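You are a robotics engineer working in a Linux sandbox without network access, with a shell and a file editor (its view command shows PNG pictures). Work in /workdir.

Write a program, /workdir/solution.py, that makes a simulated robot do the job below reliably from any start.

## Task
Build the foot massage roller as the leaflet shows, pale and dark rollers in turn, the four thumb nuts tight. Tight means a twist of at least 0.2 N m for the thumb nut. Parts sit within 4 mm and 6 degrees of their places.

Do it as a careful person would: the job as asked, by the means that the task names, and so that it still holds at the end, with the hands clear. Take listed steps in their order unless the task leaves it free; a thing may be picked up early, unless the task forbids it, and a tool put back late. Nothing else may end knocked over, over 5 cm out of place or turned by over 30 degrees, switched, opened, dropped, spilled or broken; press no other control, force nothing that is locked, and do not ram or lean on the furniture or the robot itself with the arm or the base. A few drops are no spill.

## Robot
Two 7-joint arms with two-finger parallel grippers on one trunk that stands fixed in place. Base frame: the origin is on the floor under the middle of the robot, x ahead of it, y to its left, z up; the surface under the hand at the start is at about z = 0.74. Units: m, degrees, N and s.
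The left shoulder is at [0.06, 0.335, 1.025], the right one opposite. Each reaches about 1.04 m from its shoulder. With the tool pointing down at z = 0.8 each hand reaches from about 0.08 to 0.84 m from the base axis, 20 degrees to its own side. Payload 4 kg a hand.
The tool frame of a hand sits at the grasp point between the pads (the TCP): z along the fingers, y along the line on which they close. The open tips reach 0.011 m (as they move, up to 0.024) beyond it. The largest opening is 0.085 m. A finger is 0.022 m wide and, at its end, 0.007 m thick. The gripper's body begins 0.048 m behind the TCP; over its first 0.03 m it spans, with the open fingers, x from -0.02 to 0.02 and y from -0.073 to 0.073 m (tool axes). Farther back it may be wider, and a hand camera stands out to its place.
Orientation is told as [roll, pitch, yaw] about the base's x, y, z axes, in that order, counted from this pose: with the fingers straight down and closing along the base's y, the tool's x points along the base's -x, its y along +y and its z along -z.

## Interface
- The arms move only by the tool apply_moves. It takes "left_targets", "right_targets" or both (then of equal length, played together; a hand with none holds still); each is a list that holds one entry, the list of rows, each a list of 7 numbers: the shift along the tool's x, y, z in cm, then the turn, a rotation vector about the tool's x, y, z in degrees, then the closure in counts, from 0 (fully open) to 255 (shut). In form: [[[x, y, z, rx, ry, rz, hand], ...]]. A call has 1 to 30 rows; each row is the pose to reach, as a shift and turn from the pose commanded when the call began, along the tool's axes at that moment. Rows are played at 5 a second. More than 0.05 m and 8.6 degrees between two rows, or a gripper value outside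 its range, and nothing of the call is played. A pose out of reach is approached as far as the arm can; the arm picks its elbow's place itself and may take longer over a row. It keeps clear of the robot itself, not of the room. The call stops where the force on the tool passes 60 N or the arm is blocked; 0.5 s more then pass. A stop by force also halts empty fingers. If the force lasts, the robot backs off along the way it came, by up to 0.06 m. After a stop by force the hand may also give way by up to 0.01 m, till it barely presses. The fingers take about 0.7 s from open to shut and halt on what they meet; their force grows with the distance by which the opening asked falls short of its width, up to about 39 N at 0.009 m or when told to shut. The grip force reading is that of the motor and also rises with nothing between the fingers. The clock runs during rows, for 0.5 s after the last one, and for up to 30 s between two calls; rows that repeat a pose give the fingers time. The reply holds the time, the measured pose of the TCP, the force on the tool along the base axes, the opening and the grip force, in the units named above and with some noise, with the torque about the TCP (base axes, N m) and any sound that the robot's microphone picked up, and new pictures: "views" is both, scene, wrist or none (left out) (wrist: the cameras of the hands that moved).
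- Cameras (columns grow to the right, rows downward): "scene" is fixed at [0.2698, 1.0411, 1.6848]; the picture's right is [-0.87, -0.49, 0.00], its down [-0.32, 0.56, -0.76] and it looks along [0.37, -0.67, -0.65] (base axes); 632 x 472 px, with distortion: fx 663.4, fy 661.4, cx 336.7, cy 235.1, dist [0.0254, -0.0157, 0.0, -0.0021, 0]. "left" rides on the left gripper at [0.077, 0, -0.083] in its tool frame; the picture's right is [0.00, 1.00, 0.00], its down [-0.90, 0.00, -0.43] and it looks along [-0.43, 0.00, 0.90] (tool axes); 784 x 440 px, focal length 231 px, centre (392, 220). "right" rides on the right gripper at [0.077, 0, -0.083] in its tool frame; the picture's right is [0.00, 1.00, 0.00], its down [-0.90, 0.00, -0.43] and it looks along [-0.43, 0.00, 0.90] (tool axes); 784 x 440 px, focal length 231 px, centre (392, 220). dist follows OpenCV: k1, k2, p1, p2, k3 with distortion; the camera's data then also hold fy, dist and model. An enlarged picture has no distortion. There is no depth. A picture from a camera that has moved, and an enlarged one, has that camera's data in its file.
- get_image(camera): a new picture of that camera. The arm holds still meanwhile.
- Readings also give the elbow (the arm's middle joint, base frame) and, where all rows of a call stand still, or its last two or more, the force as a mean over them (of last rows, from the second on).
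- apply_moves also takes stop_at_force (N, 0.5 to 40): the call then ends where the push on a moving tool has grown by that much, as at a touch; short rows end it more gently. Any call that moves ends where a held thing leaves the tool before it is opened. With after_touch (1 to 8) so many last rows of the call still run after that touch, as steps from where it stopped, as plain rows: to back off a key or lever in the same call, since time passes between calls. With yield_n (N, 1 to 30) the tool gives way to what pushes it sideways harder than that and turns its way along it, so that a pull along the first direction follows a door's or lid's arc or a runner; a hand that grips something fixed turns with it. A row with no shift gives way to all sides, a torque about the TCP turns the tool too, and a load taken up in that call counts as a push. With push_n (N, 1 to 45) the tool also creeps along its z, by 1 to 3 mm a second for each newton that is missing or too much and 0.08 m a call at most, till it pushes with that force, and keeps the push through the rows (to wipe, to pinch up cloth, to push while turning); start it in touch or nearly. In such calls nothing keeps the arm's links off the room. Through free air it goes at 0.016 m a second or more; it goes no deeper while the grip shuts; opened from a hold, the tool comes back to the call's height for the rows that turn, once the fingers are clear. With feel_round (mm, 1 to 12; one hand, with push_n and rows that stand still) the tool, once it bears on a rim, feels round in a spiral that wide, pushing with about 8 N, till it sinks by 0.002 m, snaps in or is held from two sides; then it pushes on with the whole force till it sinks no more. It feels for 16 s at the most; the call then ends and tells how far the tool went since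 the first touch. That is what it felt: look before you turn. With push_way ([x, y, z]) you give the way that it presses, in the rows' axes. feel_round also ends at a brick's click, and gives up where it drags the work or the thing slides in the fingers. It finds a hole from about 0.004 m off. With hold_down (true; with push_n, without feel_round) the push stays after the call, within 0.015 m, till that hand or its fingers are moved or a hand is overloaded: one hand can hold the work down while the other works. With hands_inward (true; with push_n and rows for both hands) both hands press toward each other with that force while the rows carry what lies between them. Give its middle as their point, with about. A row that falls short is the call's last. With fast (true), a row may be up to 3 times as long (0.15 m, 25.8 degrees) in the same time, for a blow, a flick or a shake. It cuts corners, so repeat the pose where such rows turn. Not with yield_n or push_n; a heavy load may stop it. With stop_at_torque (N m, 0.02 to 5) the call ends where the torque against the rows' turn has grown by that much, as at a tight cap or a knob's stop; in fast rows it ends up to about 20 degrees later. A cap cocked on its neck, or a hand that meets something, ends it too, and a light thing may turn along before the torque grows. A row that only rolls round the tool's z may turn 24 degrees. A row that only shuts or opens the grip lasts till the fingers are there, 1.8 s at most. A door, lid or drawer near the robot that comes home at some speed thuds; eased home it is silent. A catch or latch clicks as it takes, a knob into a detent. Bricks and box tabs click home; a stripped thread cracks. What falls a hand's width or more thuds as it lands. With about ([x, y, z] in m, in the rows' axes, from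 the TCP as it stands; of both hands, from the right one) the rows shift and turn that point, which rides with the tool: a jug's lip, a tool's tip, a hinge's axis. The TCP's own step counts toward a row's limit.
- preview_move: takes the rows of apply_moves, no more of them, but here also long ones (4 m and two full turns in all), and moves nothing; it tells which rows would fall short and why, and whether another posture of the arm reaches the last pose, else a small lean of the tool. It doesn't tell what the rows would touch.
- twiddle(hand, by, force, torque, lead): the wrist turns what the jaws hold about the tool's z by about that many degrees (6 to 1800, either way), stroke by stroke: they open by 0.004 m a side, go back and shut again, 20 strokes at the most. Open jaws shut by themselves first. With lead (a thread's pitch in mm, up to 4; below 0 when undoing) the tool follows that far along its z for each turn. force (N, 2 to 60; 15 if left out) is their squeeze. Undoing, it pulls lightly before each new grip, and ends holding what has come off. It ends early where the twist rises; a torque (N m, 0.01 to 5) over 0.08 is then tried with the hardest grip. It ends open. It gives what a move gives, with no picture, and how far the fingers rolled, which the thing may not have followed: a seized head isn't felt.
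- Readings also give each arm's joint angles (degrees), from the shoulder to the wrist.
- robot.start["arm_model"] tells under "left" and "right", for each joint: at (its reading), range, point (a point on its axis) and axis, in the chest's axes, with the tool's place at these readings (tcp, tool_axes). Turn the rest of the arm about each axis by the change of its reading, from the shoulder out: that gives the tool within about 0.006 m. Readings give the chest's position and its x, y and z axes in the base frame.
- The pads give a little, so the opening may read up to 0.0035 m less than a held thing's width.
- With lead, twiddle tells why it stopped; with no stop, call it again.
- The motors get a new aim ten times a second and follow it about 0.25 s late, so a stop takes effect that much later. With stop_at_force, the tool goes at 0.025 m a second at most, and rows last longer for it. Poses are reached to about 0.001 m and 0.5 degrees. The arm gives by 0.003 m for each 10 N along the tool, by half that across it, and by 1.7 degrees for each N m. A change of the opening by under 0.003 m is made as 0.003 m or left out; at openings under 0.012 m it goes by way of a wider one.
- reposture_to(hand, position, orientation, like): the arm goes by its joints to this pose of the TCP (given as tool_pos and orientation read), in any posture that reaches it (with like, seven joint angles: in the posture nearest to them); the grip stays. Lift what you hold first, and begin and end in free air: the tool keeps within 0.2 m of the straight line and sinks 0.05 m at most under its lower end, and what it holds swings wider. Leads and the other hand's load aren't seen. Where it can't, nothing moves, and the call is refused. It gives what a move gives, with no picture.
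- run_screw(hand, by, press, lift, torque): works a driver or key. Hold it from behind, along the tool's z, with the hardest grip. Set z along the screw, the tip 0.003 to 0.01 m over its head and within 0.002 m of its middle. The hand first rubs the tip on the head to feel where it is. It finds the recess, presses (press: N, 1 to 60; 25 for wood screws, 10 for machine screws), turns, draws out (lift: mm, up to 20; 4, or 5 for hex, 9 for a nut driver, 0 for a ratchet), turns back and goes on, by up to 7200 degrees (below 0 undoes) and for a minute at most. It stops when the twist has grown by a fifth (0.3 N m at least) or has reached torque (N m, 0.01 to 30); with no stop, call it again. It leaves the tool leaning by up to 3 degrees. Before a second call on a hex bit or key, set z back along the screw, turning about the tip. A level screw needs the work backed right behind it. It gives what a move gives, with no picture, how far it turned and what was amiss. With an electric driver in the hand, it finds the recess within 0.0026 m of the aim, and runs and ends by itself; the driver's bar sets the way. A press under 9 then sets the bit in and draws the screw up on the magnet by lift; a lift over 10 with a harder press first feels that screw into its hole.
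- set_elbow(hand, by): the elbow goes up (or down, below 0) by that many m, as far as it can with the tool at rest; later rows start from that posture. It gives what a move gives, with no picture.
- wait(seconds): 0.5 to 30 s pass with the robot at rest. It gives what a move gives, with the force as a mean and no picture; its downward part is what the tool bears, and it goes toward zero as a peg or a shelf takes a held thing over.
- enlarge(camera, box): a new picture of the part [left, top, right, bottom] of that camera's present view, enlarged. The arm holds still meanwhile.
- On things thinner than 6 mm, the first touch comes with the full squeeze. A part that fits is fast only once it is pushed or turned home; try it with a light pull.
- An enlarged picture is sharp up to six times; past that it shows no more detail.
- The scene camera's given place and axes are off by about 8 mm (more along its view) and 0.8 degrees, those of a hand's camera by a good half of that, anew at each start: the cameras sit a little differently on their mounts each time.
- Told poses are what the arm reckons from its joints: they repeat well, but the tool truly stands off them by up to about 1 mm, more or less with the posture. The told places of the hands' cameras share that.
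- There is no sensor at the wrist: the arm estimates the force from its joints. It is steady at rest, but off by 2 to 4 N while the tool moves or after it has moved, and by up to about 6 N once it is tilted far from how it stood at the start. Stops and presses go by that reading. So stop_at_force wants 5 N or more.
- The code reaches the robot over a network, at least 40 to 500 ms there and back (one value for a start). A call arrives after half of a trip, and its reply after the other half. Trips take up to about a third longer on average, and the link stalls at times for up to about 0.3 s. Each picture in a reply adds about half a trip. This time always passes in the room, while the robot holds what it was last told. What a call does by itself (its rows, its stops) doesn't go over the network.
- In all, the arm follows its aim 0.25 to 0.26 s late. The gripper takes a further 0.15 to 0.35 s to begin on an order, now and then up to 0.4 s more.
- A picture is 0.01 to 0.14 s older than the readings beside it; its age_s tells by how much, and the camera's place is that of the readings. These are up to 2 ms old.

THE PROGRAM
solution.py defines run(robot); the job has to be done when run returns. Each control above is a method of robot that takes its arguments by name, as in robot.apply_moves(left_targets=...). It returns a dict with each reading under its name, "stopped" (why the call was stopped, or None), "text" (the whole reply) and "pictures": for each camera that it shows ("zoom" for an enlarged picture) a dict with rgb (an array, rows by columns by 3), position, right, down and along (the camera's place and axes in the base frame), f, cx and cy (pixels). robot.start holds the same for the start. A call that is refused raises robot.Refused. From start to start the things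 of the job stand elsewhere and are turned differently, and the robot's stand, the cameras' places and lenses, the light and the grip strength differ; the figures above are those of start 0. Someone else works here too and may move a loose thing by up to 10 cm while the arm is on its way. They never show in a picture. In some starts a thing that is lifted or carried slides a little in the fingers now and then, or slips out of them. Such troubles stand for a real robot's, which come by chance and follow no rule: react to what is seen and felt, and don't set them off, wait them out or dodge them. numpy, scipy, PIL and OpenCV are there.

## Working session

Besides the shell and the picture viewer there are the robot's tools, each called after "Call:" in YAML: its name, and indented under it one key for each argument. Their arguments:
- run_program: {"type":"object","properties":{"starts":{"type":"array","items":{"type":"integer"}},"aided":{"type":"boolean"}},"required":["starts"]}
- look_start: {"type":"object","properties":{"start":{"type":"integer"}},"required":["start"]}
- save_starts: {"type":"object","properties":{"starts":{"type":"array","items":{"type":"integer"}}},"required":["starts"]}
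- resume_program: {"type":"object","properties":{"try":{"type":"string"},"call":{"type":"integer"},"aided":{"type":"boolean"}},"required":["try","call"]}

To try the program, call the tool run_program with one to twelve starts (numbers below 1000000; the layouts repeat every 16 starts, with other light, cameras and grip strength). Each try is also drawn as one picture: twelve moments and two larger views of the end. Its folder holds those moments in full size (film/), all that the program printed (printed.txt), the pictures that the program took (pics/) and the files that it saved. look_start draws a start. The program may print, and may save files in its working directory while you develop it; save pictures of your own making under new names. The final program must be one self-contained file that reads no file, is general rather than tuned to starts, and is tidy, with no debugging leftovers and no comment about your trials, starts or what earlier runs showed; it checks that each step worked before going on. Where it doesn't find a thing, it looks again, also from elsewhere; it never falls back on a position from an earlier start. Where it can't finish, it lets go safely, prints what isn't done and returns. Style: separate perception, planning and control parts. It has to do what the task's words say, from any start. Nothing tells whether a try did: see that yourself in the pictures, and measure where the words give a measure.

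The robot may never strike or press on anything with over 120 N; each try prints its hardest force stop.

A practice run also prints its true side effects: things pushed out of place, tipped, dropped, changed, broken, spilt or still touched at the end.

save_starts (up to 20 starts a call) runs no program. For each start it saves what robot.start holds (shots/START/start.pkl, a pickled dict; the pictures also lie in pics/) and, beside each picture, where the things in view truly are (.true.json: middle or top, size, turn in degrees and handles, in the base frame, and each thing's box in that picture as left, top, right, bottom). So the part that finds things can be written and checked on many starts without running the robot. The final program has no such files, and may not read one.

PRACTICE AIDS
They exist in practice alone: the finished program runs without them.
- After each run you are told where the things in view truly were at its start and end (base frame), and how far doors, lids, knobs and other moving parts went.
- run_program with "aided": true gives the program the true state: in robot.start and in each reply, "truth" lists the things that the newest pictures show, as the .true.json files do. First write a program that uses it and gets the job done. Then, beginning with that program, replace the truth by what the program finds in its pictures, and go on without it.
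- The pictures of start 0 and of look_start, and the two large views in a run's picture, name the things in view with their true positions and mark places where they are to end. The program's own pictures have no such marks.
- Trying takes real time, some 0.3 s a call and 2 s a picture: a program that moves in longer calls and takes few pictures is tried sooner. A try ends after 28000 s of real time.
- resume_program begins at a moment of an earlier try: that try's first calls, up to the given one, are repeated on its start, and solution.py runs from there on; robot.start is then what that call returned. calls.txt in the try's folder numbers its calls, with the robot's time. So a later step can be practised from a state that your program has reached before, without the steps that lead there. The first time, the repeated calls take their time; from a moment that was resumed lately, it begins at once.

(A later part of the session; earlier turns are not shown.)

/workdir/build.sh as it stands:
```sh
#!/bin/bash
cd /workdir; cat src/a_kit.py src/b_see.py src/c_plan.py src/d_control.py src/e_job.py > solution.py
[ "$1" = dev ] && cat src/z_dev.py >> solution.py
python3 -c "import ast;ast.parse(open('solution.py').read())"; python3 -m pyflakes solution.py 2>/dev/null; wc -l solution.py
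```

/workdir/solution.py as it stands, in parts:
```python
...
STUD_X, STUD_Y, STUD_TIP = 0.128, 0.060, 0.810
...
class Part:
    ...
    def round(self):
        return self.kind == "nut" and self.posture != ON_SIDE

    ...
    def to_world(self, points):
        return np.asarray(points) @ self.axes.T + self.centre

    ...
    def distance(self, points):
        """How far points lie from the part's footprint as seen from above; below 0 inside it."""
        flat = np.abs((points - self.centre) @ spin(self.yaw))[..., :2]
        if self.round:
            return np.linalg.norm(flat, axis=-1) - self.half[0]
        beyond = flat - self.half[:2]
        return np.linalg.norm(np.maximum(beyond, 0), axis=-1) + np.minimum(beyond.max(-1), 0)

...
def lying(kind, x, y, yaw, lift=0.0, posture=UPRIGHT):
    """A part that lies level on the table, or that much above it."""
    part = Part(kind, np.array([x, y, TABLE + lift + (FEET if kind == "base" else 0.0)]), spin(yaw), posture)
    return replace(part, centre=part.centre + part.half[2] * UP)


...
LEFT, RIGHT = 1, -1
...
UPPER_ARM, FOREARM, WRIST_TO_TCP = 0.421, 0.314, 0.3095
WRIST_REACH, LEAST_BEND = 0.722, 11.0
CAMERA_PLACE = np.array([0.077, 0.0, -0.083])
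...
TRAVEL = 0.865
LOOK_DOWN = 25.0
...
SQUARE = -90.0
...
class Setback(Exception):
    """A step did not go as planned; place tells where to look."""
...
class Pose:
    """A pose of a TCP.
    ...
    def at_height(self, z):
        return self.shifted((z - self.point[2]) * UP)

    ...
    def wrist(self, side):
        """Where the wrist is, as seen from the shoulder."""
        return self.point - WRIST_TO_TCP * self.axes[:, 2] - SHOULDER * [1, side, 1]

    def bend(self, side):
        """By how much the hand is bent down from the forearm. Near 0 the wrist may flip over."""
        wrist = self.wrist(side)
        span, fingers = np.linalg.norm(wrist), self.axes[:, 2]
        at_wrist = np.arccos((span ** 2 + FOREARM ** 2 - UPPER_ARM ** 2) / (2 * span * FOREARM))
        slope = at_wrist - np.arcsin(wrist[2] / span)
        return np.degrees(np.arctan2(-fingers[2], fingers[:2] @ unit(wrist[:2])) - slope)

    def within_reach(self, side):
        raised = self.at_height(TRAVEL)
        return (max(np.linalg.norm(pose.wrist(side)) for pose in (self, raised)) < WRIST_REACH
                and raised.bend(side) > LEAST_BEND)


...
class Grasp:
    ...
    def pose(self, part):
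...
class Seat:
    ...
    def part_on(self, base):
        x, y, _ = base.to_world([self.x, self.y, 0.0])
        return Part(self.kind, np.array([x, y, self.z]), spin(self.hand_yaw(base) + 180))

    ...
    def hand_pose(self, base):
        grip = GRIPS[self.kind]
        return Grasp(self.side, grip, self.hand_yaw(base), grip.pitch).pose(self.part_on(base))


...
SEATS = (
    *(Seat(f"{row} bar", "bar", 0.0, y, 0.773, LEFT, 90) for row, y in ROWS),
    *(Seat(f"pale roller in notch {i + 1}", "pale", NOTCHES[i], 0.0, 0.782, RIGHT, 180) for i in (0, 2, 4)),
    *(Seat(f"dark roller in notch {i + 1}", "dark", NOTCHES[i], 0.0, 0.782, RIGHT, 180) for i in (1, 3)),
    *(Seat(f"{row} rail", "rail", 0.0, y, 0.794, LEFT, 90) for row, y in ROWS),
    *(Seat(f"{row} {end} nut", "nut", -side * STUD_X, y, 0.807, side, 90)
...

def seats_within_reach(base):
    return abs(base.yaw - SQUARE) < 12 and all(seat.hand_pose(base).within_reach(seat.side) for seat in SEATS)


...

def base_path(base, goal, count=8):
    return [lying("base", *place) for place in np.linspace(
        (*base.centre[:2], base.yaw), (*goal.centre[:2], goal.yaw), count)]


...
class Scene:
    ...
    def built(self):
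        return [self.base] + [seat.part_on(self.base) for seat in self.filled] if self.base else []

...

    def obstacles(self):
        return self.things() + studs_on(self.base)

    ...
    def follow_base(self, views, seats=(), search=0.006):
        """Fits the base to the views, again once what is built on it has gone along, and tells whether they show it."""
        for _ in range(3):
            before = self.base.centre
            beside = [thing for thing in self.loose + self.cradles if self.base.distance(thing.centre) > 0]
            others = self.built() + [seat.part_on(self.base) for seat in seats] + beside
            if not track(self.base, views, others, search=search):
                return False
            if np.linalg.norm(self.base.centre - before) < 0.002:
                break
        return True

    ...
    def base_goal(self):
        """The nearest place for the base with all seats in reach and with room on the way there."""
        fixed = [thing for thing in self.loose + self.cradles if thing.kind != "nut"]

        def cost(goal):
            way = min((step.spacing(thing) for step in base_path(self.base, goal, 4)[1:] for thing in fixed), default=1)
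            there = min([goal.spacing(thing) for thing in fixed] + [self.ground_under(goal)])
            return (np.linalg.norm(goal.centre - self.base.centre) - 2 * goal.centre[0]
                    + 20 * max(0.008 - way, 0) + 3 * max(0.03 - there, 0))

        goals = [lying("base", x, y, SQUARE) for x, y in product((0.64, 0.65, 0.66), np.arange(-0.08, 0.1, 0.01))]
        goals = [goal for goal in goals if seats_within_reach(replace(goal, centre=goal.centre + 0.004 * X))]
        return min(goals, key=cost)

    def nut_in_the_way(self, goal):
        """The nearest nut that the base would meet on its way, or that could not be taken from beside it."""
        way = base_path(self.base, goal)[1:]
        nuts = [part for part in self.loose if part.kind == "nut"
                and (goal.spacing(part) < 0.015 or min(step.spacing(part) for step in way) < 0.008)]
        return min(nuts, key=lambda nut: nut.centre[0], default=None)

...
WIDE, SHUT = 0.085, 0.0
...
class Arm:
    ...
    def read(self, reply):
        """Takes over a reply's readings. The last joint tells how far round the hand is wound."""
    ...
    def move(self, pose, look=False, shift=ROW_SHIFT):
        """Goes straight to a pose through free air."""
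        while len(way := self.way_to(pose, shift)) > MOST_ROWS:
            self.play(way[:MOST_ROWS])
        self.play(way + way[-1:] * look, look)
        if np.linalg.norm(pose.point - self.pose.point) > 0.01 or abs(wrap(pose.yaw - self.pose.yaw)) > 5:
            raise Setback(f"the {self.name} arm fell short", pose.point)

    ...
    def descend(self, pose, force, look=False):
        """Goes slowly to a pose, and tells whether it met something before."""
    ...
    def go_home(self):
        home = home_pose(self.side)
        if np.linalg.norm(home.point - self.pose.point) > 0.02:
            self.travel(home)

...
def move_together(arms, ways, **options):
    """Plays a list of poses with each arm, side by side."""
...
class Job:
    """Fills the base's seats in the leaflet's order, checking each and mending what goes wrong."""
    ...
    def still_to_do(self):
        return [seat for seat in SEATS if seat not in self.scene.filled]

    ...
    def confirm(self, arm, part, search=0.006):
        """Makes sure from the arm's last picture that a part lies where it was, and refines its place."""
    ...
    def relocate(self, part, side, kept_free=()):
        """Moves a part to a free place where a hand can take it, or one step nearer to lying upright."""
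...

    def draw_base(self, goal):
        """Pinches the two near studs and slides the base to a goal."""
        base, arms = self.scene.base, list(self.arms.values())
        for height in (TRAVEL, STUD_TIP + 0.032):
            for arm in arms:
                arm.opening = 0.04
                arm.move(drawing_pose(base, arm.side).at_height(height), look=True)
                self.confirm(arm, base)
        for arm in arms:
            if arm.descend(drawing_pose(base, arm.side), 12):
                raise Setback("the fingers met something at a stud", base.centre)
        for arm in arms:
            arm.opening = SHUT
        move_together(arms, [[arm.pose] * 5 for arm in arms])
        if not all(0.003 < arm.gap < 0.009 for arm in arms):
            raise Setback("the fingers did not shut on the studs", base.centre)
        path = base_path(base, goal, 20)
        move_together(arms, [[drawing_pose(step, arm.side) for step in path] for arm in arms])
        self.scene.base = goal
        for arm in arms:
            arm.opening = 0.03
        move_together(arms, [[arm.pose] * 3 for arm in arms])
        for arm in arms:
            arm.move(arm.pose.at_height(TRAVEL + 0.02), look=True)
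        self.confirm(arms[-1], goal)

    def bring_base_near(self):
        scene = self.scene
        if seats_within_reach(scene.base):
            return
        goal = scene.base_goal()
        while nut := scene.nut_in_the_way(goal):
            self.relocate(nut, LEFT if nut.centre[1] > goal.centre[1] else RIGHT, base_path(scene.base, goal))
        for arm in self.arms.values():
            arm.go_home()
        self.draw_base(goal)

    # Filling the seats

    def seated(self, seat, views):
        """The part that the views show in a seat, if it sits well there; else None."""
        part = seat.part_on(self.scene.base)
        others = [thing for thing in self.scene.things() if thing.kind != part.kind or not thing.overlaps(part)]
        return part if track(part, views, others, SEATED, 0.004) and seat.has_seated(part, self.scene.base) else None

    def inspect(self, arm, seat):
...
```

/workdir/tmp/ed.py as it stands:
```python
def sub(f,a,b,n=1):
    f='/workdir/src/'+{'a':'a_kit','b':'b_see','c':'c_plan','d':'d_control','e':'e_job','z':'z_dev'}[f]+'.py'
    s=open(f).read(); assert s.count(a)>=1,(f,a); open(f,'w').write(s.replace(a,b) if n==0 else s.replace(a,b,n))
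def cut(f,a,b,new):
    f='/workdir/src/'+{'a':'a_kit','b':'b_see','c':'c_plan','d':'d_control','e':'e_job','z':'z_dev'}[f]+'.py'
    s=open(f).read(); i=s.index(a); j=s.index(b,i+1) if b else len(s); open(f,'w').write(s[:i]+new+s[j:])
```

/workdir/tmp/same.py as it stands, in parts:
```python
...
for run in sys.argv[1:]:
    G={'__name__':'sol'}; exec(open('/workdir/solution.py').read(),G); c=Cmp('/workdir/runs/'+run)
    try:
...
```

Call:
run_program:
  starts: [214]
  aided: true

```text
start 214: the program ran to its end; ended at 133 s after 101 calls; force stops 0; side effects: none; picture: runs/041_start214/film.png
truly, at the start (base frame, m): roller base middle [0.795, 0.033, 0.775], turned -97.0 degrees; notched bar middle [0.67, 0.23, 0.755], turned 3.0 degrees; top rail middle [0.734, 0.345, 0.746], turned -5.0 degrees; notched bar middle [0.776, 0.282, 0.755], turned -1.0 degrees; top rail middle [0.814, 0.413, 0.746], turned -2.0 degrees; ribbed roller middle [0.64, -0.202, 0.762], turned -68.0 degrees; studded roller middle [0.695, -0.341, 0.762], turned -68.0 degrees; ribbed roller middle [0.658, -0.248, 0.762], turned -68.0 degrees; studded roller middle [0.714, -0.388, 0.762], turned -68.0 degrees; ribbed roller middle [0.677, -0.295, 0.762], turned -68.0 degrees; thumb nut middle [0.646, 0.141, 0.747], turned 177.0 degrees; thumb nut middle [0.586, 0.125, 0.747], turned -168.0 degrees; thumb nut middle [0.665, 0.013, 0.747], turned -169.0 degrees; thumb nut middle [0.591, -0.002, 0.747], turned 143.0 degrees; roller rest middle [0.677, -0.295, 0.746], turned -68.0 degrees
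truly, at the end (base frame, m): roller base middle [0.795, 0.033, 0.775], turned -97.0 degrees; notched bar middle [0.67, 0.23, 0.755], turned 3.0 degrees; top rail middle [0.734, 0.345, 0.746], turned -5.0 degrees; notched bar middle [0.776, 0.282, 0.755], turned -1.0 degrees; top rail middle [0.814, 0.413, 0.746], turned -2.0 degrees; ribbed roller middle [0.64, -0.202, 0.762], turned -68.0 degrees; studded roller middle [0.695, -0.341, 0.762], turned -68.0 degrees; ribbed roller middle [0.658, -0.248, 0.762], turned -68.0 degrees; studded roller middle [0.714, -0.388, 0.762], turned -68.0 degrees; ribbed roller middle [0.677, -0.295, 0.762], turned -68.0 degrees; thumb nut middle [0.646, 0.141, 0.747], turned 177.0 degrees; thumb nut middle [0.586, 0.125, 0.747], turned -168.0 degrees; thumb nut middle [0.665, 0.013, 0.747], turned -169.0 degrees; thumb nut middle [0.591, -0.002, 0.747], turned 143.0 degrees; roller rest middle [0.677, -0.295, 0.746], turned -68.0 degrees
0.72 [ 0.718 -0.09   0.875] [-0.1  0.  -0.2] [-0.3 -0.3  0. ] 24.3 
0.724 [ 0.722 -0.09   0.875] [-0.1  0.2 -0.1] [0.1 0.2 0. ] 22.2 
0.727 [ 0.726 -0.09   0.875] [ 0.  -0.2  0.5] [-0.4  0.2  0. ] 19.3 
0.73 [ 0.729 -0.09   0.875] [-0.1  0.2  0.4] [ 0.2 -0.1  0. ] 13.5 
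0.733 [ 0.732 -0.09   0.875] [-0.4 -0.1 -0.6] [ 0.1 -0.3  0. ] 13.8 
0.736 [ 0.736 -0.09   0.875] [ 0.8  0.3 -0.2] [0.1 0.  0. ] 1.0 
0.74 [ 0.74  -0.09   0.875] [-2.1 -1.2 -0.9] [-0.2  0.5  0. ] 3.2 
0.72 [ 0.722 -0.09   0.86 ] [ 0.4 -0.2  0.3] [0.1 0.3 0. ] 24.1 
0.724 [ 0.726 -0.09   0.86 ] [-0.3  0.2  0.3] [-0.2  0.1  0. ] 21.8 
0.727 [ 0.729 -0.09   0.86 ] [ 0.2 -0.2  0.4] [ 0.1 -0.2  0. ] 18.7 
0.73 [ 0.732 -0.09   0.86 ] [0.1 0.1 0.3] [0.1 0.3 0. ] 14.9 
0.733 [ 0.736 -0.09   0.86 ] [ 0.1  0.1 -0.3] [ 0.1 -0.1  0. ] 12.1 
0.736 [ 0.739 -0.09   0.86 ] [ 0.4  0.  -0.3] [-0.1  0.   0. ] 1.6 
0.74 [ 0.743 -0.09   0.86 ] [-2.9 -0.8 -0.6] [-0.1 -0.   0. ] 1.1 
0.72 [ 0.827 -0.09   0.975] [ 0.5 -0.2  0.8] [-0.2  0.1  0. ] 25.1 
0.724 [ 0.832 -0.09   0.975] [0.4 0.1 0.1] [-0.2 -0.4  0. ] 19.7 
0.727 [ 0.835 -0.09   0.975] [-0.5 -0.6 -0.3] [-0.2  0.   0. ] 20.2 
0.73 [ 0.839 -0.09   0.975] [ 0.1  0.  -0.5] [-0.3 -0.1  0. ] 13.7 
0.733 [ 0.842 -0.09   0.975] [-0.4  0.4 -0.2] [-0.2  0.   0. ] 12.4 
0.736 [ 0.846 -0.09   0.975] [ 0.2  0.1 -0.5] [ 0.  -0.1  0. ] 3.1 
0.74 [ 0.85  -0.09   0.975] [-1.3 -0.9 -0.5] [0.  0.4 0. ] 2.2
```

```bash
cd /workdir/tmp && cat > fix1.py <<'E'
from ed import *
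sub('c','WRIST_REACH, LEAST_BEND = 0.722, 11.0','WRIST_REACH, SPARE_REACH, LEAST_BEND = 0.722, 0.007, 11.0')
sub('c','''    def within_reach(self, side):
        raised = self.at_height(TRAVEL)
        return (max(np.linalg.norm(pose.wrist(side)) for pose in (self, raised)) < WRIST_REACH
''','''    def within_reach(self, side, stretch=0.0):
        raised = self.at_height(TRAVEL)
        return (max(np.linalg.norm(pose.wrist(side)) for pose in (self, raised)) < WRIST_REACH + stretch
''')
cut('c','def seats_within_reach(base):','def base_path(','''def seats_within_reach(base, seats, stretch):
    return abs(base.yaw - SQUARE) < 12 and all(seat.hand_pose(base).within_reach(seat.side, stretch) for seat in seats)


def drawing_pose(base, side, floor):
    """The pose in which a hand pinches the near stud on its side, or the nut on it, above a height."""
    x, y, _ = base.to_world([-side * STUD_X, -STUD_Y - 0.004, 0.0])
    return Pose(np.array([x, y, max(STUD_TIP - 0.010, floor + 0.029)]), 180 * side + base.yaw - SQUARE, LOOK_DOWN)


''')
sub('c','''    def obstacles(self):
''','''    def beside_base(self):
        return [thing for thing in self.loose + self.cradles if self.base.distance(thing.centre) > 0]

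    def obstacles(self):
''')
sub('c','''            beside = [thing for thing in self.loose + self.cradles if self.base.distance(thing.centre) > 0]
            others = self.built() + [seat.part_on(self.base) for seat in seats] + beside
''','''            others = self.built() + [seat.part_on(self.base) for seat in seats] + self.beside_base()
''')
sub('c','''        fixed = [thing for thing in self.loose + self.cradles if thing.kind != "nut"]
''','''        fixed = [thing for thing in self.beside_base() if thing.kind != "nut"]
''')
sub('c','''        goals = [goal for goal in goals if seats_within_reach(replace(goal, centre=goal.centre + 0.004 * X))]
        return min(goals, key=cost)
''','''        return min((goal for goal in goals if seats_within_reach(goal, SEATS, -0.0036)), key=cost)
''')
sub('c','''        nuts = [part for part in self.loose if part.kind == "nut"
''','''        nuts = [part for part in self.beside_base() if part.kind == "nut"
''')
cut('e','    def draw_base(self, goal):','    # Filling the seats','''    def draw_base(self, goal):
        """Pinches the two near studs above what is built on them, and slides the base to a goal."""
        base, arms = self.scene.base, list(self.arms.values())
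        floor = max(thing.top for thing in self.scene.built() if thing.kind != "nut")
        for height in (TRAVEL, STUD_TIP + 0.036):
            for arm in arms:
                arm.opening = 0.04
                arm.move(drawing_pose(base, arm.side, floor).at_height(height), look=True)
                self.confirm(arm, base)
        for arm in arms:
            if arm.descend(drawing_pose(base, arm.side, floor), 12):
                raise Setback("the fingers met something at a stud", base.centre)
        for arm in arms:
            arm.opening = SHUT
        move_together(arms, [[arm.pose] * 5 for arm in arms])
        if any(arm.gap < 0.003 for arm in arms):
            raise Setback("the fingers did not shut on the studs", base.centre)
        path = base_path(base, goal, 20)
        move_together(arms, [[drawing_pose(step, arm.side, floor) for step in path] for arm in arms])
        self.scene.base = goal
        for arm in arms:
            arm.opening = arm.gap + 0.016
        move_together(arms, [[arm.pose] * 3 for arm in arms])
        for arm in arms:
            arm.move(arm.pose.at_height(TRAVEL + 0.02), look=True)
        self.confirm(arms[-1], goal)

    def bring_base_near(self):
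        scene = self.scene
        if seats_within_reach(scene.base, self.still_to_do(), SPARE_REACH):
            return
        goal = scene.base_goal()
        while nut := scene.nut_in_the_way(goal):
            self.relocate(nut, LEFT if nut.centre[1] > goal.centre[1] else RIGHT, base_path(scene.base, goal))
        for arm in self.arms.values():
            arm.go_home()
        self.draw_base(goal)

''')
E
python3 fix1.py && cd .. && ./build.sh && python3 - <<'E'
G={'__name__':'x'}; exec(open('solution.py').read(),G); globals().update(G)
for x in (0.64,0.65,0.66):
    for y in np.arange(-0.08,0.1,0.01):
        g=lying('base',x,y,SQUARE); old=seats_within_reach(replace(g,centre=g.centre+0.004*X),SEATS,0); 
        d=max(np.linalg.norm(s.hand_pose(g).at_height(TRAVEL).wrist(s.side)) for s in SEATS)
        if d<0.722: print(x,round(y,2),old,seats_within_reach(g,SEATS,-0.0036),round(d,4), round(min(s.hand_pose(g).at_height(TRAVEL).bend(s.side) for s in SEATS),1))
E
```

```text
1680 solution.py
0.64 -0.08 False False 0.7196 21.6
0.64 -0.07 True True 0.7154 22.2
0.64 -0.06 True True 0.7114 22.7
0.64 -0.05 True True 0.7074 23.3
0.64 -0.04 True True 0.7036 23.9
0.64 -0.03 True True 0.6998 24.5
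0.64 -0.02 True True 0.6962 25.2
0.64 -0.01 True True 0.6928 25.9
0.64 -0.0 True True 0.6894 26.6
0.64 0.01 True True 0.6921 27.3
0.64 0.02 True True 0.6953 28.1
0.64 0.03 True True 0.6987 28.9
0.64 0.04 True True 0.7021 29.7
0.64 0.05 True True 0.7057 30.5
0.64 0.06 True True 0.7094 31.4
0.64 0.07 True True 0.7132 32.3
0.64 0.08 True True 0.7172 33.2
0.64 0.09 False False 0.7212 34.2
0.65 -0.06 False False 0.7204 23.7
0.65 -0.05 True True 0.7165 24.2
0.65 -0.04 True True 0.7127 24.8
0.65 -0.03 True True 0.709 25.5
0.65 -0.02 True True 0.7054 26.1
0.65 -0.01 True True 0.702 26.8
0.65 -0.0 True True 0.6987 27.5
0.65 0.01 True True 0.7014 28.2
0.65 0.02 True True 0.7045 29.0
0.65 0.03 True True 0.7078 29.8
0.65 0.04 True True 0.7112 30.6
0.65 0.05 True True 0.7148 31.4
0.65 0.06 False False 0.7184 32.3
0.66 -0.04 False False 0.7218 25.8
0.66 -0.03 True True 0.7182 26.4
0.66 -0.02 True True 0.7147 27.1
0.66 -0.01 True True 0.7113 27.8
0.66 -0.0 True True 0.708 28.5
0.66 0.01 True True 0.7107 29.2
0.66 0.02 True True 0.7138 30.0
0.66 0.03 True True 0.717 30.7
0.66 0.04 False False 0.7204 31.6
```

```bash
cd /workdir/tmp && python3 -c "
from ed import *
sub('c','seats_within_reach(goal, SEATS, -0.0036)','seats_within_reach(goal, SEATS, -SPARE_REACH / 2)')" && cd .. && ./build.sh dev && cat > tmp/force_draw.py <<'E'

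_fill=Job.fill; _moved=set(); _rng=np.random.default_rng(1)
def fill(self,seat):
    if seat.name in ('near bar','pale roller in notch 1','far rail','far left nut','near left nut','far right nut') and seat.name not in _moved:
        _moved.add(seat.name); b=self.scene.base
        for arm in self.arms.values(): arm.go_home()
        self.draw_base(lying('base',b.centre[0]+0.035,b.centre[1]+_rng.uniform(-0.01,0.01),-90+_rng.uniform(-6,6)))
        self.bring_base_near()
    _fill(self,seat)
Job.fill=fill
Job.still_to_do=lambda self:[s for s in SEATS[:12] if s not in self.scene.filled] and [s for s in SEATS if s not in self.scene.filled]
E
cat tmp/force_draw.py >> solution.py
```

```text
1752 solution.py
```

Call:
run_program:
  starts: [203,207,212,214]
  aided: true

```text
start 203: the program ran to its end; ended at 2377 s after 962 calls; force stops 0; side effects: none; picture: runs/042_start203/film.png
truly, at the start (base frame, m): roller base middle [0.78, 0.067, 0.775], turned -84.0 degrees; notched bar middle [0.741, 0.266, 0.755], turned 2.0 degrees; top rail middle [0.742, 0.38, 0.746], turned -2.0 degrees; notched bar middle [0.697, 0.315, 0.755], turned 0.0 degrees; top rail middle [0.805, 0.443, 0.746], turned -7.0 degrees; ribbed roller middle [0.714, -0.157, 0.762], turned -120.0 degrees; studded roller middle [0.64, -0.287, 0.762], turned -120.0 degrees; ribbed roller middle [0.69, -0.2, 0.762], turned -120.0 degrees; studded roller middle [0.616, -0.33, 0.762], turned -120.0 degrees; ribbed roller middle [0.665, -0.243, 0.762], turned -120.0 degrees; thumb nut middle [0.577, 0.164, 0.747], turned -158.0 degrees; thumb nut middle [0.607, 0.089, 0.747], turned -155.0 degrees; thumb nut middle [0.662, 0.048, 0.747], turned 176.0 degrees; thumb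 nut middle [0.579, 0.003, 0.747], turned 169.0 degrees; roller rest middle [0.665, -0.243, 0.746], turned -120.0 degrees
truly, at the end (base frame, m): roller base middle [0.65, 0.059, 0.775], turned -90.0 degrees; notched bar middle [0.711, 0.058, 0.773], turned -90.0 degrees; top rail middle [0.711, 0.058, 0.794], turned -90.0 degrees; notched bar middle [0.59, 0.059, 0.773], turned -90.0 degrees; top rail middle [0.59, 0.058, 0.794], turned -90.0 degrees; ribbed roller middle [0.652, 0.159, 0.782], turned -91.0 degrees; studded roller middle [0.652, 0.109, 0.782], turned -91.0 degrees; ribbed roller middle [0.651, -0.041, 0.782], turned -86.0 degrees; studded roller middle [0.652, 0.009, 0.782], turned -90.0 degrees; ribbed roller middle [0.652, 0.059, 0.782], turned -90.0 degrees; thumb nut middle [0.711, 0.186, 0.807], turned 115.0 degrees; thumb nut middle [0.591, 0.187, 0.807], turned 122.0 degrees; thumb nut middle [0.541, 0.03, 0.747], turned -154.0 degrees; thumb nut middle [0.71, -0.07, 0.807], turned -175.0 degrees; roller rest middle [0.665, -0.243, 0.746], turned -120.0 degrees
far bar: the nut part is not where it was
pale roller in notch 3: the pale part slipped out
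pale roller in notch 5: no pale part is at hand
far rail: the rail part slipped out
The foot massage roller is built.
clock 2377 calls 962 cpu 114

start 207: the program ran to its end; ended at 1939 s after 873 calls; force stops 0; side effects: none; picture: runs/042_start207/film.png
truly, at the start (base frame, m): roller base middle [0.798, 0.05, 0.775], turned -84.0 degrees; notched bar middle [0.753, 0.267, 0.755], turned 4.0 degrees; top rail middle [0.736, 0.384, 0.746], turned -2.0 degrees; notched bar middle [0.73, 0.336, 0.755], turned 0.0 degrees; top rail middle [0.683, 0.456, 0.746], turned -12.0 degrees; ribbed roller middle [0.603, -0.171, 0.762], turned -60.0 degrees; studded roller middle [0.679, -0.3, 0.762], turned -60.0 degrees; ribbed roller middle [0.628, -0.214, 0.762], turned -60.0 degrees; studded roller middle [0.704, -0.343, 0.762], turned -60.0 degrees; ribbed roller middle [0.654, -0.257, 0.762], turned -60.0 degrees; thumb nut middle [0.611, 0.198, 0.747], turned 147.0 degrees; thumb nut middle [0.671, 0.08, 0.747], turned 174.0 degrees; thumb nut middle [0.603, 0.004, 0.747], turned -164.0 degrees; thumb nut middle [0.646, -0.066, 0.747], turned 158.0 degrees; roller rest middle [0.654, -0.257, 0.746], turned -60.0 degrees
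truly, at the end (base frame, m): roller base middle [0.649, 0.061, 0.775], turned -90.0 degrees; notched bar middle [0.709, 0.06, 0.773], turned -90.0 degrees; top rail middle [0.709, 0.06, 0.794], turned -90.0 degrees; notched bar middle [0.589, 0.062, 0.773], turned -90.0 degrees; top rail middle [0.589, 0.06, 0.794], turned -90.0 degrees; ribbed roller middle [0.651, 0.16, 0.782], turned -91.0 degrees; studded roller middle [0.651, 0.11, 0.782], turned -90.0 degrees; ribbed roller middle [0.65, 0.061, 0.782], turned -91.0 degrees; studded roller middle [0.65, 0.011, 0.782], turned -91.0 degrees; ribbed roller middle [0.65, -0.039, 0.782], turned -91.0 degrees; thumb nut middle [0.709, 0.188, 0.807], turned 87.0 degrees; thumb nut middle [0.589, 0.189, 0.807], turned 84.0 degrees; thumb nut middle [0.54, 0.001, 0.747], turned 166.0 degrees; thumb nut middle [0.708, -0.068, 0.807], turned 156.0 degrees; roller rest middle [0.654, -0.257, 0.746], turned -60.0 degrees
far left nut: the nut part is not where it was
The foot massage roller is built.
clock 1938 calls 873 cpu 39

start 212: the program ran to its end; ended at 1701 s after 695 calls; force stops 0; side effects: none; picture: runs/042_start212/film.png
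truly, at the start (base frame, m): roller base middle [0.761, 0.057, 0.775], turned -95.0 degrees; notched bar middle [0.68, 0.267, 0.755], turned 3.0 degrees; top rail middle [0.756, 0.387, 0.746], turned 1.0 degrees; notched bar middle [0.72, 0.318, 0.755], turned 2.0 degrees; top rail middle [0.75, 0.447, 0.746], turned 2.0 degrees; ribbed roller middle [0.665, -0.183, 0.762], turned -83.0 degrees; studded roller middle [0.684, -0.331, 0.762], turned -83.0 degrees; ribbed roller middle [0.671, -0.232, 0.762], turned -83.0 degrees; studded roller middle [0.69, -0.381, 0.762], turned -83.0 degrees; ribbed roller middle [0.677, -0.282, 0.762], turned -83.0 degrees; thumb nut middle [0.569, 0.061, 0.747], turned 171.0 degrees; thumb nut middle [0.631, 0.131, 0.747], turned -171.0 degrees; thumb nut middle [0.624, 0.017, 0.747], turned -176.0 degrees; thumb nut middle [0.628, -0.091, 0.747], turned 162.0 degrees; roller rest middle [0.677, -0.282, 0.746], turned -83.0 degrees
truly, at the end (base frame, m): roller base middle [0.657, 0.031, 0.775], turned -90.0 degrees; notched bar middle [0.718, 0.031, 0.773], turned -90.0 degrees; top rail middle [0.718, 0.031, 0.794], turned -90.0 degrees; notched bar middle [0.598, 0.032, 0.773], turned -90.0 degrees; top rail middle [0.597, 0.031, 0.794], turned -90.0 degrees; ribbed roller middle [0.659, 0.131, 0.782], turned -90.0 degrees; studded roller middle [0.659, 0.081, 0.782], turned -90.0 degrees; ribbed roller middle [0.659, 0.032, 0.782], turned -90.0 degrees; studded roller middle [0.659, -0.019, 0.782], turned -90.0 degrees; ribbed roller middle [0.659, -0.068, 0.782], turned -90.0 degrees; thumb nut middle [0.597, 0.16, 0.807], turned 74.0 degrees; thumb nut middle [0.717, 0.159, 0.807], turned 96.0 degrees; thumb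 nut middle [0.551, 0.0, 0.747], turned 153.0 degrees; thumb nut middle [0.717, -0.097, 0.807], turned 158.0 degrees; roller rest middle [0.677, -0.282, 0.746], turned -83.0 degrees
near left nut: the nut part slipped out
The foot massage roller is built.
clock 1701 calls 695 cpu 39

start 214: the program ran to its end; ended at 1901 s after 686 calls; force stops 0; side effects: none; picture: runs/042_start214/film.png
truly, at the start (base frame, m): roller base middle [0.795, 0.033, 0.775], turned -97.0 degrees; notched bar middle [0.67, 0.23, 0.755], turned 3.0 degrees; top rail middle [0.734, 0.345, 0.746], turned -5.0 degrees; notched bar middle [0.776, 0.282, 0.755], turned -1.0 degrees; top rail middle [0.814, 0.413, 0.746], turned -2.0 degrees; ribbed roller middle [0.64, -0.202, 0.762], turned -68.0 degrees; studded roller middle [0.695, -0.341, 0.762], turned -68.0 degrees; ribbed roller middle [0.658, -0.248, 0.762], turned -68.0 degrees; studded roller middle [0.714, -0.388, 0.762], turned -68.0 degrees; ribbed roller middle [0.677, -0.295, 0.762], turned -68.0 degrees; thumb nut middle [0.646, 0.141, 0.747], turned 177.0 degrees; thumb nut middle [0.586, 0.125, 0.747], turned -168.0 degrees; thumb nut middle [0.665, 0.013, 0.747], turned -169.0 degrees; thumb nut middle [0.591, -0.002, 0.747], turned 143.0 degrees; roller rest middle [0.677, -0.295, 0.746], turned -68.0 degrees
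truly, at the end (base frame, m): roller base middle [0.659, 0.029, 0.775], turned -90.0 degrees; notched bar middle [0.72, 0.029, 0.773], turned -90.0 degrees; top rail middle [0.719, 0.029, 0.794], turned -90.0 degrees; notched bar middle [0.6, 0.029, 0.773], turned -90.0 degrees; top rail middle [0.599, 0.029, 0.794], turned -90.0 degrees; ribbed roller middle [0.661, 0.129, 0.782], turned -91.0 degrees; studded roller middle [0.661, 0.079, 0.782], turned -91.0 degrees; ribbed roller middle [0.661, 0.029, 0.782], turned -91.0 degrees; studded roller middle [0.661, -0.021, 0.782], turned -90.0 degrees; ribbed roller middle [0.661, -0.071, 0.782], turned -90.0 degrees; thumb nut middle [0.6, 0.158, 0.807], turned 88.0 degrees; thumb nut middle [0.72, 0.157, 0.807], turned 103.0 degrees; thumb nut middle [0.719, -0.099, 0.807], turned -141.0 degrees; thumb nut middle [0.55, 0.001, 0.747], turned 112.0 degrees; roller rest middle [0.677, -0.295, 0.746], turned -68.0 degrees
The foot massage roller is built.
clock 1901 calls 686 cpu 37
```

```bash
cd /workdir; for s in 203 207 212 214; do grep -A14 "draw_base base\[" runs/042_start$s/log.txt | grep -E "draw_base base(\[| ok| FAIL)" | awk '/base\[/{if(last)print last; printf "%s ", $4 $5 $6 $7 $8} /base (ok|FAIL)/{last=$0} END{print last}' | sed -E 's/#[0-9]+ t[0-9]+ +draw_base base//; s/tilt 0.0//; s/px.*err/err/' | cut -c1-130 | tail -12; echo; done | head -60; awk '/fill pale roller in notch 3/{c++} c>=1{print} /fill dark roller in notch 2/{exit}' runs/042_start203/log.txt | grep -v -E "settle|inspect|apply_m" | cut -c1-170 | head -70
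```

```text
base[685.360.5750.]-85  ok [684.4  60.5 750. ]  sup 0.98 moved [-0.1 -0.9 -0. ] err[ 0.4 -0.5  0. ] dyaw -0.3 truetilt 0
base[650.60.750.]-90  ok [651.1  60.1 750. ]  sup 0.97 moved [-0.1  1.1  0. ] err[0.1 0.1 0. ] dyaw 0.2 truetilt 0
base[685.153.9750.]-85  ok [685.1  53.7 750. ]  sup 1.00 moved [ 0.2 -0.1 -0. ] err[ 0.1 -0.3  0. ] dyaw 0.4 truetilt 0
base[650.60.750.]-90  ok [650.1  60.3 750. ]  sup 1.00 moved [-0.3  0.1  0. ] err[1.1 0.3 0. ] dyaw -0.2 truetilt 0
base[683.756.2750.]-91  ok [650.1  60.3 750. ]  sup 1.00 moved [-0.3  0.1  0. ] err[1.1 0.3 0. ] dyaw -0.2 truetilt 0
base[650.60.750.]-90  ok [650.1  60.3 750. ]  sup 1.00 moved [-0.3  0.1  0. ] err[1.1 0.3 0. ] dyaw -0.2 truetilt 0
base[684.167.4750.]-91  ok [650.1  60.3 750. ]  sup 1.00 moved [-0.3  0.1  0. ] err[1.1 0.3 0. ] dyaw -0.2 truetilt 0
base[650.60.750.]-90  ok [650.1  60.3 750. ]  sup 1.00 moved [-0.3  0.1  0. ] err[1.1 0.3 0. ] dyaw -0.2 truetilt 0
base[684.62.3750.]-96  ok [650.1  60.3 750. ]  sup 1.00 moved [-0.3  0.1  0. ] err[1.1 0.3 0. ] dyaw -0.2 truetilt 0
base[650.60.750.]-90  ok [650.1  60.3 750. ]  sup 1.00 moved [-0.3  0.1  0. ] err[1.1 0.3 0. ] dyaw -0.2 truetilt 0
base[685.164.9750.]-90  ok [650.1  60.3 750. ]  sup 1.00 moved [-0.3  0.1  0. ] err[1.1 0.3 0. ] dyaw -0.2 truetilt 0
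base[650.60.750.]-90  ok [650.1  60.3 750. ]  sup 1.00 moved [-0.3  0.1  0. ] err[1.1 0.3 0. ] dyaw -0.2 truetilt 0

base[686.549.4750.]-85  ok [685.4  48.6 750. ]  sup 0.99 moved [ 0.7 -1.2 -0. ] err[ 0.4 -0.4  0. ] dyaw -0.2 truetilt 0
base[650.50.750.]-90  ok [651.1  47.6 750. ]  sup 0.98 moved [2.4 1.1 0. ] err[ 0.1 -0.4  0. ] dyaw -0.1 truetilt 0
base[686.441.6750.]-85  ok [686.5  40.7 750. ]  sup 1.00 moved [1. 0. 0.] err[ 1.5 -0.3  0. ] dyaw 0.3 truetilt 0
base[650.50.750.]-90  ok [650.  47. 750.]  sup 1.00 moved [ 3. -0. -0.] err[ 1. -1.  0.] dyaw -0.0 truetilt 0
base[683.943.2750.]-91  ok [650.  47. 750.]  sup 1.00 moved [ 3. -0. -0.] err[ 1. -1.  0.] dyaw -0.0 truetilt 0
base[650.50.750.]-90  ok [650.  47. 750.]  sup 1.00 moved [ 3. -0. -0.] err[ 1. -1.  0.] dyaw -0.0 truetilt 0
base[685.757.5750.]-91  ok [650.  47. 750.]  sup 1.00 moved [ 3. -0. -0.] err[ 1. -1.  0.] dyaw -0.0 truetilt 0
base[650.60.750.]-90  ok [650.  47. 750.]  sup 1.00 moved [ 3. -0. -0.] err[ 1. -1.  0.] dyaw -0.0 truetilt 0
base[685.62.3750.]-96  ok [650.  47. 750.]  sup 1.00 moved [ 3. -0. -0.] err[ 1. -1.  0.] dyaw -0.0 truetilt 0
base[650.60.750.]-90  ok [650.  47. 750.]  sup 1.00 moved [ 3. -0. -0.] err[ 1. -1.  0.] dyaw -0.0 truetilt 0
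base[685.266.750.]-90  ok [650.  47. 750.]  sup 1.00 moved [ 3. -0. -0.] err[ 1. -1.  0.] dyaw -0.0 truetilt 0
base[650.60.750.]-90  ok [650.  47. 750.]  sup 1.00 moved [ 3. -0. -0.] err[ 1. -1.  0.] dyaw -0.0 truetilt 0

base[695.829.9750.]-85  ok [695.5  29.5 750. ]  sup 0.96 moved [ 0.4 -0.3 -0. ] err[ 0.5 -0.5  0. ] dyaw 0.2 truetilt 0
base[660.30.750.]-90  ok [660.7  30.  750. ]  sup 0.96 moved [ 0.   0.7 -0. ] err[-0.3 -0.   0. ] dyaw 0.2 truetilt 0
base[695.623.3750.]-85  ok [695.5  23.2 750. ]  sup 1.00 moved [ 0.1 -0.1 -0. ] err[1.5 0.2 0. ] dyaw 0.5 truetilt 0
base[660.30.750.]-90  ok [659.9  29.9 750. ]  sup 1.00 moved [ 0.1 -0.1 -0. ] err[ 0.9 -0.1  0. ] dyaw 0.3 truetilt 0
base[693.526.4750.]-91  ok [659.9  29.9 750. ]  sup 1.00 moved [ 0.1 -0.1 -0. ] err[ 0.9 -0.1  0. ] dyaw 0.3 truetilt 0
base[660.30.750.]-90  ok [659.9  29.9 750. ]  sup 1.00 moved [ 0.1 -0.1 -0. ] err[ 0.9 -0.1  0. ] dyaw 0.3 truetilt 0
base[695.236.1750.]-91  ok [659.9  29.9 750. ]  sup 1.00 moved [ 0.1 -0.1 -0. ] err[ 0.9 -0.1  0. ] dyaw 0.3 truetilt 0
base[660.30.750.]-90  ok [659.9  29.9 750. ]  sup 1.00 moved [ 0.1 -0.1 -0. ] err[ 0.9 -0.1  0. ] dyaw 0.3 truetilt 0
base[695.132.1750.]-96  ok [659.9  29.9 750. ]  sup 1.00 moved [ 0.1 -0.1 -0. ] err[ 0.9 -0.1  0. ] dyaw 0.3 truetilt 0
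base[660.30.750.]-90  ok [659.9  29.9 750. ]  sup 1.00 moved [ 0.1 -0.1 -0. ] err[ 0.9 -0.1  0. ] dyaw 0.3 truetilt 0
base[694.836.1750.]-90  ok [659.9  29.9 750. ]  sup 1.00 moved [ 0.1 -0.1 -0. ] err[ 0.9 -0.1  0. ] dyaw 0.3 truetilt 0
base[660.30.750.]-90  ok [659.9  29.9 750. ]  sup 1.00 moved [ 0.1 -0.1 -0. ] err[ 0.9 -0.1  0. ] dyaw 0.3 truetilt 0

base[694.929.7750.]-85  ok [694.   28.4 750. ]  sup 0.98 moved [ 1.2 -1.  -0. ] err[ 0.  -1.6  0. ] dyaw -0.5 truetilt 0
base[660.30.750.]-90  ok [660.6  28.7 750. ]  sup 0.98 moved [ 1.3  0.6 -0. ] err[-0.4 -0.3  0. ] dyaw 0.0 truetilt 0
base[695.322.4750.]-85  ok [694.9  21.4 750. ]  sup 1.00 moved [ 0.9 -0.5 -0. ] err[-0.1 -1.6  0. ] dyaw -0.2 truetilt 0
base[660.20.750.]-90  ok [659.6  18.5 750. ]  sup 1.00 moved [ 1.5 -0.4 -0. ] err[-1.4 -0.5  0. ] dyaw -0.1 truetilt 0
base[695.715.750.]-91  ok [659.6  18.5 750. ]  sup 1.00 moved [ 1.5 -0.4 -0. ] err[-1.4 -0.5  0. ] dyaw -0.1 truetilt 0
base[660.20.750.]-90  ok [659.6  18.5 750. ]  sup 1.00 moved [ 1.5 -0.4 -0. ] err[-1.4 -0.5  0. ] dyaw -0.1 truetilt 0
base[693.727.5750.]-91  ok [659.6  18.5 750. ]  sup 1.00 moved [ 1.5 -0.4 -0. ] err[-1.4 -0.5  0. ] dyaw -0.1 truetilt 0
base[660.30.750.]-90  ok [659.6  18.5 750. ]  sup 1.00 moved [ 1.5 -0.4 -0. ] err[-1.4 -0.5  0. ] dyaw -0.1 truetilt 0
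base[695.30.9750.]-96  ok [659.6  18.5 750. ]  sup 1.00 moved [ 1.5 -0.4 -0. ] err[-1.4 -0.5  0. ] dyaw -0.1 truetilt 0
base[660.30.750.]-90  ok [659.6  18.5 750. ]  sup 1.00 moved [ 1.5 -0.4 -0. ] err[-1.4 -0.5  0. ] dyaw -0.1 truetilt 0
base[694.335.9750.]-90  ok [659.6  18.5 750. ]  sup 1.00 moved [ 1.5 -0.4 -0. ] err[-1.4 -0.5  0. ] dyaw -0.1 truetilt 0
base[660.30.750.]-90  ok [659.6  18.5 750. ]  sup 1.00 moved [ 1.5 -0.4 -0. ] err[-1.4 -0.5  0. ] dyaw -0.1 truetilt 0

#210 t468 fill pale roller in notch 3
#212 t472   seated bar ok [709.6  58.9 772.8] tilt 0.0 sup 0.90 moved [ 0.7  0.7 -0.2] px 1.1 err[-0.4 -0.1 -0.2] dyaw -0.2 truetilt 0
#212 t472   seated bar ok [587.9  60.8 772.8] tilt 0.1 sup 0.93 moved [-0.6 -1.  -0.2] px 1.2 err[-0.1 -0.2 -0.2] dyaw -0.3 truetilt 0
#212 t472 pick pale[ 689.4 -200.   762. ] -29 Grasp(side=-1, grip=Grip(pitch=25.0, rise=0.007, offset=-0.005), yaw=np.float64(-209.37812737284685), pitch=25.0, shift=0.0,
#213 t474   pick pale ok [ 689.2 -200.2  762. ] tilt 0.0 sup 0.90 moved [-0.1 -0.3  0. ] px 1.0 err[-0.8 -0.2  0. ] dyaw -0.1 truetilt 0
#214 t476   pick pale ok [ 689.8 -199.5  762. ] tilt 0.0 sup 0.58 moved [0.2 0.9 0. ] px 1.8 err[-0.2  0.5  0. ] dyaw 0.2 truetilt 0
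#215 t479   pick pale ok [ 690.4 -199.6  762. ] tilt 0.0 sup 0.58 moved [0.6 0.2 0. ] px 1.4 err[0.4 0.4 0. ] dyaw -0.4 truetilt 0
#217 t481   pick pale ok [ 690.4 -199.9  762. ] tilt 0.0 sup 0.62 moved [ 0.1 -0.2  0. ] px 3.0 err[ 0.4 -0.9  0. ] dyaw 2.0 truetilt 0
#219 t485 recover the pale part slipped out
#225 t500   find_base base ok [648.   60.1 750. ] tilt 0.0 sup 0.99 moved [-0.1 -0.9  0. ] px 0.4 err[-1.   0.1  0. ] dyaw -0.1 truetilt 0
#225 t500   review nut ok [540.4  90.2 747. ] tilt 0.0 sup 1.00 moved [-0. -0.  0.] px 0.0 err[-0.6  0.2  0. ] dyaw 0.0 truetilt 0
#225 t500   review nut ok [541.2  30.  747. ] tilt 0.0 sup 0.93 moved [ 0. -0. -0.] px 0.0 err[ 0.2 -0.  -0. ] dyaw 0.0 truetilt 0
#225 t500 survey
#234 t525   find_base base ok [649.3  60.2 750. ] tilt 0.0 sup 0.95 moved [-0.1  1.3  0. ] px 1.0 err[0.3 0.2 0. ] dyaw -0.1 truetilt 0
#234 t525   review rail ok [803.6 443.7 746. ] tilt 0.0 sup 0.90 moved [-0.  -0.3 -0. ] px 0.2 err[-1.4  0.7 -0. ] dyaw 0.2 truetilt 0
#234 t525   review rail ok [740.8 380.1 746. ] tilt 0.0 sup 0.91 moved [-0.  -0.2 -0. ] px 0.2 err[-1.2  0.1 -0. ] dyaw -0.2 truetilt 0
#234 t525   review pale ok [ 664.5 -243.6  762. ] tilt 0.0 sup 0.78 moved [-0.2  0.1  0. ] px 0.3 err[-0.5 -0.6  0. ] dyaw 0.2 truetilt 0
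#234 t525   review dark ok [ 615.  -331.1  762. ] tilt 0.0 sup 0.76 moved [0.1 0.1 0. ] px 0.1 err[-1.  -1.1  0. ] dyaw -0.4 truetilt 0
#234 t525   review dark ok [ 640.7 -285.8  762. ] tilt 0.0 sup 0.85 moved [-0.1 -0.1  0. ] px 0.1 err[0.7 1.2 0. ] dyaw 0.7 truetilt 0
#234 t525   review nut ok [539.7 160.  747. ] tilt 0.0 sup 0.91 moved [ 0.  0. -0.] px 0.0 err[-0.3 -0.  -0. ] dyaw 0.0 truetilt 0
#234 t525   review nut ok [539.6 -59.3 747. ] tilt 0.0 sup 0.97 moved [-0. -0.  0.] px 0.0 err[-0.4 -0.3  0. ] dyaw 0.0 truetilt 0
#234 t525   review nut ok [540.2  90.2 747. ] tilt 0.0 sup 0.93 moved [-0.  0.  0.] px 0.0 err[-0.8  0.2  0. ] dyaw 0.0 truetilt 0
#234 t525   review nut ok [541.3  29.9 747. ] tilt 0.0 sup 1.00 moved [-0.  0. -0.] px 0.0 err[ 0.3 -0.1 -0. ] dyaw 0.0 truetilt 0
#244 t564   find_base base ok [649.2  60.2 750. ] tilt 0.0 sup 0.96 moved [ 0.  -0.1 -0. ] px 0.5 err[0.2 0.2 0. ] dyaw -0.3 truetilt 0
#254 t601   find_base base ok [649.4  60.4 750. ] tilt 0.0 sup 0.82 moved [-0.3  0.2  0. ] px 0.6 err[0.4 0.4 0. ] dyaw -0.1 truetilt 0
#254 t601   discover pale ok [ 944.3 -130.1  787.2] tilt 1.4 sup 0.38 moved [ 1.1  2.3 -4.8] px 2.8 err[ 283.3 -101.1    0.2] dyaw 46.3 truetilt 95
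#254 t601 fill pale roller in notch 3
#256 t617   seated bar ok [709.7  59.1 773.1] tilt 0.0 sup 0.75 moved [0.8 0.9 0.1] px 1.4 err[-0.3  0.1  0.1] dyaw -0.2 truetilt 0
#256 t617   seated bar ok [587.9  60.9 772.8] tilt 0.1 sup 0.96 moved [-0.6 -0.9 -0.2] px 1.3 err[-0.1 -0.1 -0.2] dyaw -0.2 truetilt 0
#256 t617 pick pale[ 664.5 -243.6  762. ] -30 Grasp(side=-1, grip=Grip(pitch=25.0, rise=0.007, offset=-0.005), yaw=np.float64(-209.84019496082624), pitch=25.0, shift=0.0,
#257 t620   pick pale ok [ 664.6 -243.3  762. ] tilt 0.0 sup 0.85 moved [-0.1  0.3  0. ] px 0.1 err[-0.4 -0.3  0. ] dyaw -0.1 truetilt 0
#258 t621   pick pale ok [ 665.4 -243.   762. ] tilt 0.0 sup 0.62 moved [0.5 0.7 0. ] px 1.3 err[0.4 0.  0. ] dyaw -0.1 truetilt 0
#259 t624   pick pale ok [ 665.8 -243.   762. ] tilt 0.0 sup 0.67 moved [0.3 0.1 0. ] px 0.9 err[ 0.8 -0.   0. ] dyaw -0.7 truetilt 0
#263 t628   pick pale ok [ 666.4 -241.9  762. ] tilt 0.0 sup 0.60 moved [-0.   1.2  0. ] px 1.9 err[1.4 1.1 0. ] dyaw -1.2 truetilt 0
#265 t632   base_stays base ok [648.8  60.1 750. ] tilt 0.0 sup 0.89 moved [-0.  0.  0.] px 0.1 err[-0.2  0.1  0. ] dyaw -0.2 truetilt 0
#265 t632   check_load pale ok [648.8  60.  842. ] tilt 0.9 sup 0.69 moved [-0.3 -0.6 -2.6] px 1.2 err[-0.2  0.   1. ] dyaw -1.1 truetilt 1
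#272 t644   seated pale ok [648.7  59.8 783.1] tilt 1.2 sup 0.73 moved [-0.4 -0.   1.1] px 0.3 err[-0.3 -0.2  1.1] dyaw 0.2 truetilt 0
#272 t644 fill pale roller in notch 5
#274 t648   seated bar ok [709.7  59.4 772.9] tilt 0.0 sup 0.85 moved [ 0.4  0.8 -0.1] px 0.9 err[-0.3  0.4 -0.1] dyaw -0.2 truetilt 0
#274 t648   seated bar ok [587.9  59.9 772.9] tilt 0.0 sup 0.88 moved [ 0.4 -1.  -0.1] px 1.2 err[-0.1 -0.1 -0.1] dyaw -0.3 truetilt 0
#274 t648 recover no pale part is at hand
#274 t648 survey
#284 t672   find_base base ok [648.9  60.4 750. ] tilt 0.0 sup 0.88 moved [-0.3  0.1  0. ] px 0.2 err[-0.1  0.4  0. ] dyaw -0.3 truetilt 0
#284 t672   review rail ok [803.8 443.9 746. ] tilt 0.0 sup 0.93 moved [0.1 0.3 0. ] px 0.2 err[-1.2  0.9 -0. ] dyaw 0.2 truetilt 0
#284 t672   review rail ok [740.9 380.3 746. ] tilt 0.0 sup 0.90 moved [0.1 0.2 0. ] px 0.2 err[-1.1  0.3 -0. ] dyaw -0.1 truetilt 0
#284 t672   review dark ok [ 615.  -331.2  762. ] tilt 0.0 sup 0.77 moved [ 0.  -0.1  0. ] px 0.2 err[-1.  -1.2  0. ] dyaw -0.7 truetilt 0
#284 t672   review dark ok [ 640.7 -285.8  762. ] tilt 0.0 sup 0.84 moved [0. 0. 0.] px 0.0 err[0.7 1.2 0. ] dyaw 0.7 truetilt 0
#284 t672   review nut ok [540.  160.4 747. ] tilt 0.0 sup 0.97 moved [-0.  0. -0.] px 0.0 err[ 0.   0.4 -0. ] dyaw 0.0 truetilt 0
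#284 t672   review nut ok [539.7 -59.3 747. ] tilt 0.0 sup 0.96 moved [0. 0. 0.] px 0.0 err[-0.3 -0.3  0. ] dyaw 0.0 truetilt 0
#284 t672   review nut ok [540.5  90.6 747. ] tilt 0.0 sup 0.95 moved [ 0. -0. -0.] px 0.0 err[-0.5  0.6  0. ] dyaw 0.0 truetilt 0
#284 t672   review nut ok [541.5  30.1 747. ] tilt 0.0 sup 1.00 moved [ 0. -0. -0.] px 0.0 err[ 0.5  0.1 -0. ] dyaw 0.0 truetilt 0
#294 t711   find_base base ok [649.   60.2 750. ] tilt 0.0 sup 0.96 moved [0.2 0.  0. ] px 0.3 err[-0.   0.2  0. ] dyaw -0.2 truetilt 0
#294 t711   discover pale ok [660.1 -28.6 790.7] tilt 12.2 sup 0.51 moved [ 4.3 -1.3 -1.3] px 3.4 err[-0.9  0.4  3.7] dyaw -77.4 truetilt 94
#294 t711 fill pale roller in notch 5
#296 t724   seated bar ok [709.5  59.2 773.2] tilt 0.1 sup 0.86 moved [0.5 0.5 0.2] px 1.0 err[-0.5  0.2  0.2] dyaw -0.2 truetilt 0
#296 t724   seated bar ok [587.9  59.8 773. ] tilt 0.0 sup 0.91 moved [ 0.4 -1.  -0. ] px 1.2 err[-0.1 -0.2 -0. ] dyaw -0.3 truetilt 0
#296 t724 pick pale[660.1 -28.6 790.7] -24 Grasp(side=-1, grip=Grip(pitch=25.0, rise=0.007, offset=-0.005), yaw=np.float64(-204.40888790750546), pitch=25.0, shift=0.0, sp
#297 t726   pick pale ok [661.  -29.8 791. ] tilt 12.2 sup 0.51 moved [ 1.4 -0.7 -0. ] px 2.7 err[-0.  -0.8  4. ] dyaw -78.2 truetilt 94
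#298 t728   pick pale ok [660.9 -30.2 791. ] tilt 12.2 sup 0.54 moved [ 0.1 -0.3  0. ] px 0.6 err[-0.1 -1.2  4. ] dyaw -78.2 truetilt 94
#299 t730   pick pale ok [661.1 -30.  791. ] tilt 12.2 sup 0.51 moved [ 0.1  0.2 -0. ] px 0.3 err[ 0.1 -1.   4. ] dyaw -78.6 truetilt 94
#303 t735   pick pale FAIL [660.3 -30.7 790.9] tilt 12.2 sup 0.33 moved [-0.5 -1.   0. ] px 3.5 err[-0.7 -0.7  3.9] dyaw -80.4 truetilt 94
#305 t738   check_load pale ok [648.  -39.6 830.5] tilt 1.6 sup 0.55 moved [-0.9  0.3 -6.8] px 1.1 err[ 0.  -0.6 -3.5] dyaw -65.1 truetilt 94
#315 t752   seated pale ok [647.2 -39.7 779.6] tilt 2.1 sup 0.66 moved [-1.4  0.4 -2.4] px 2.7 err[ 1.2  0.3 -2.4] dyaw -0.3 truetilt 90
#315 t752 fill dark roller in notch 2
```

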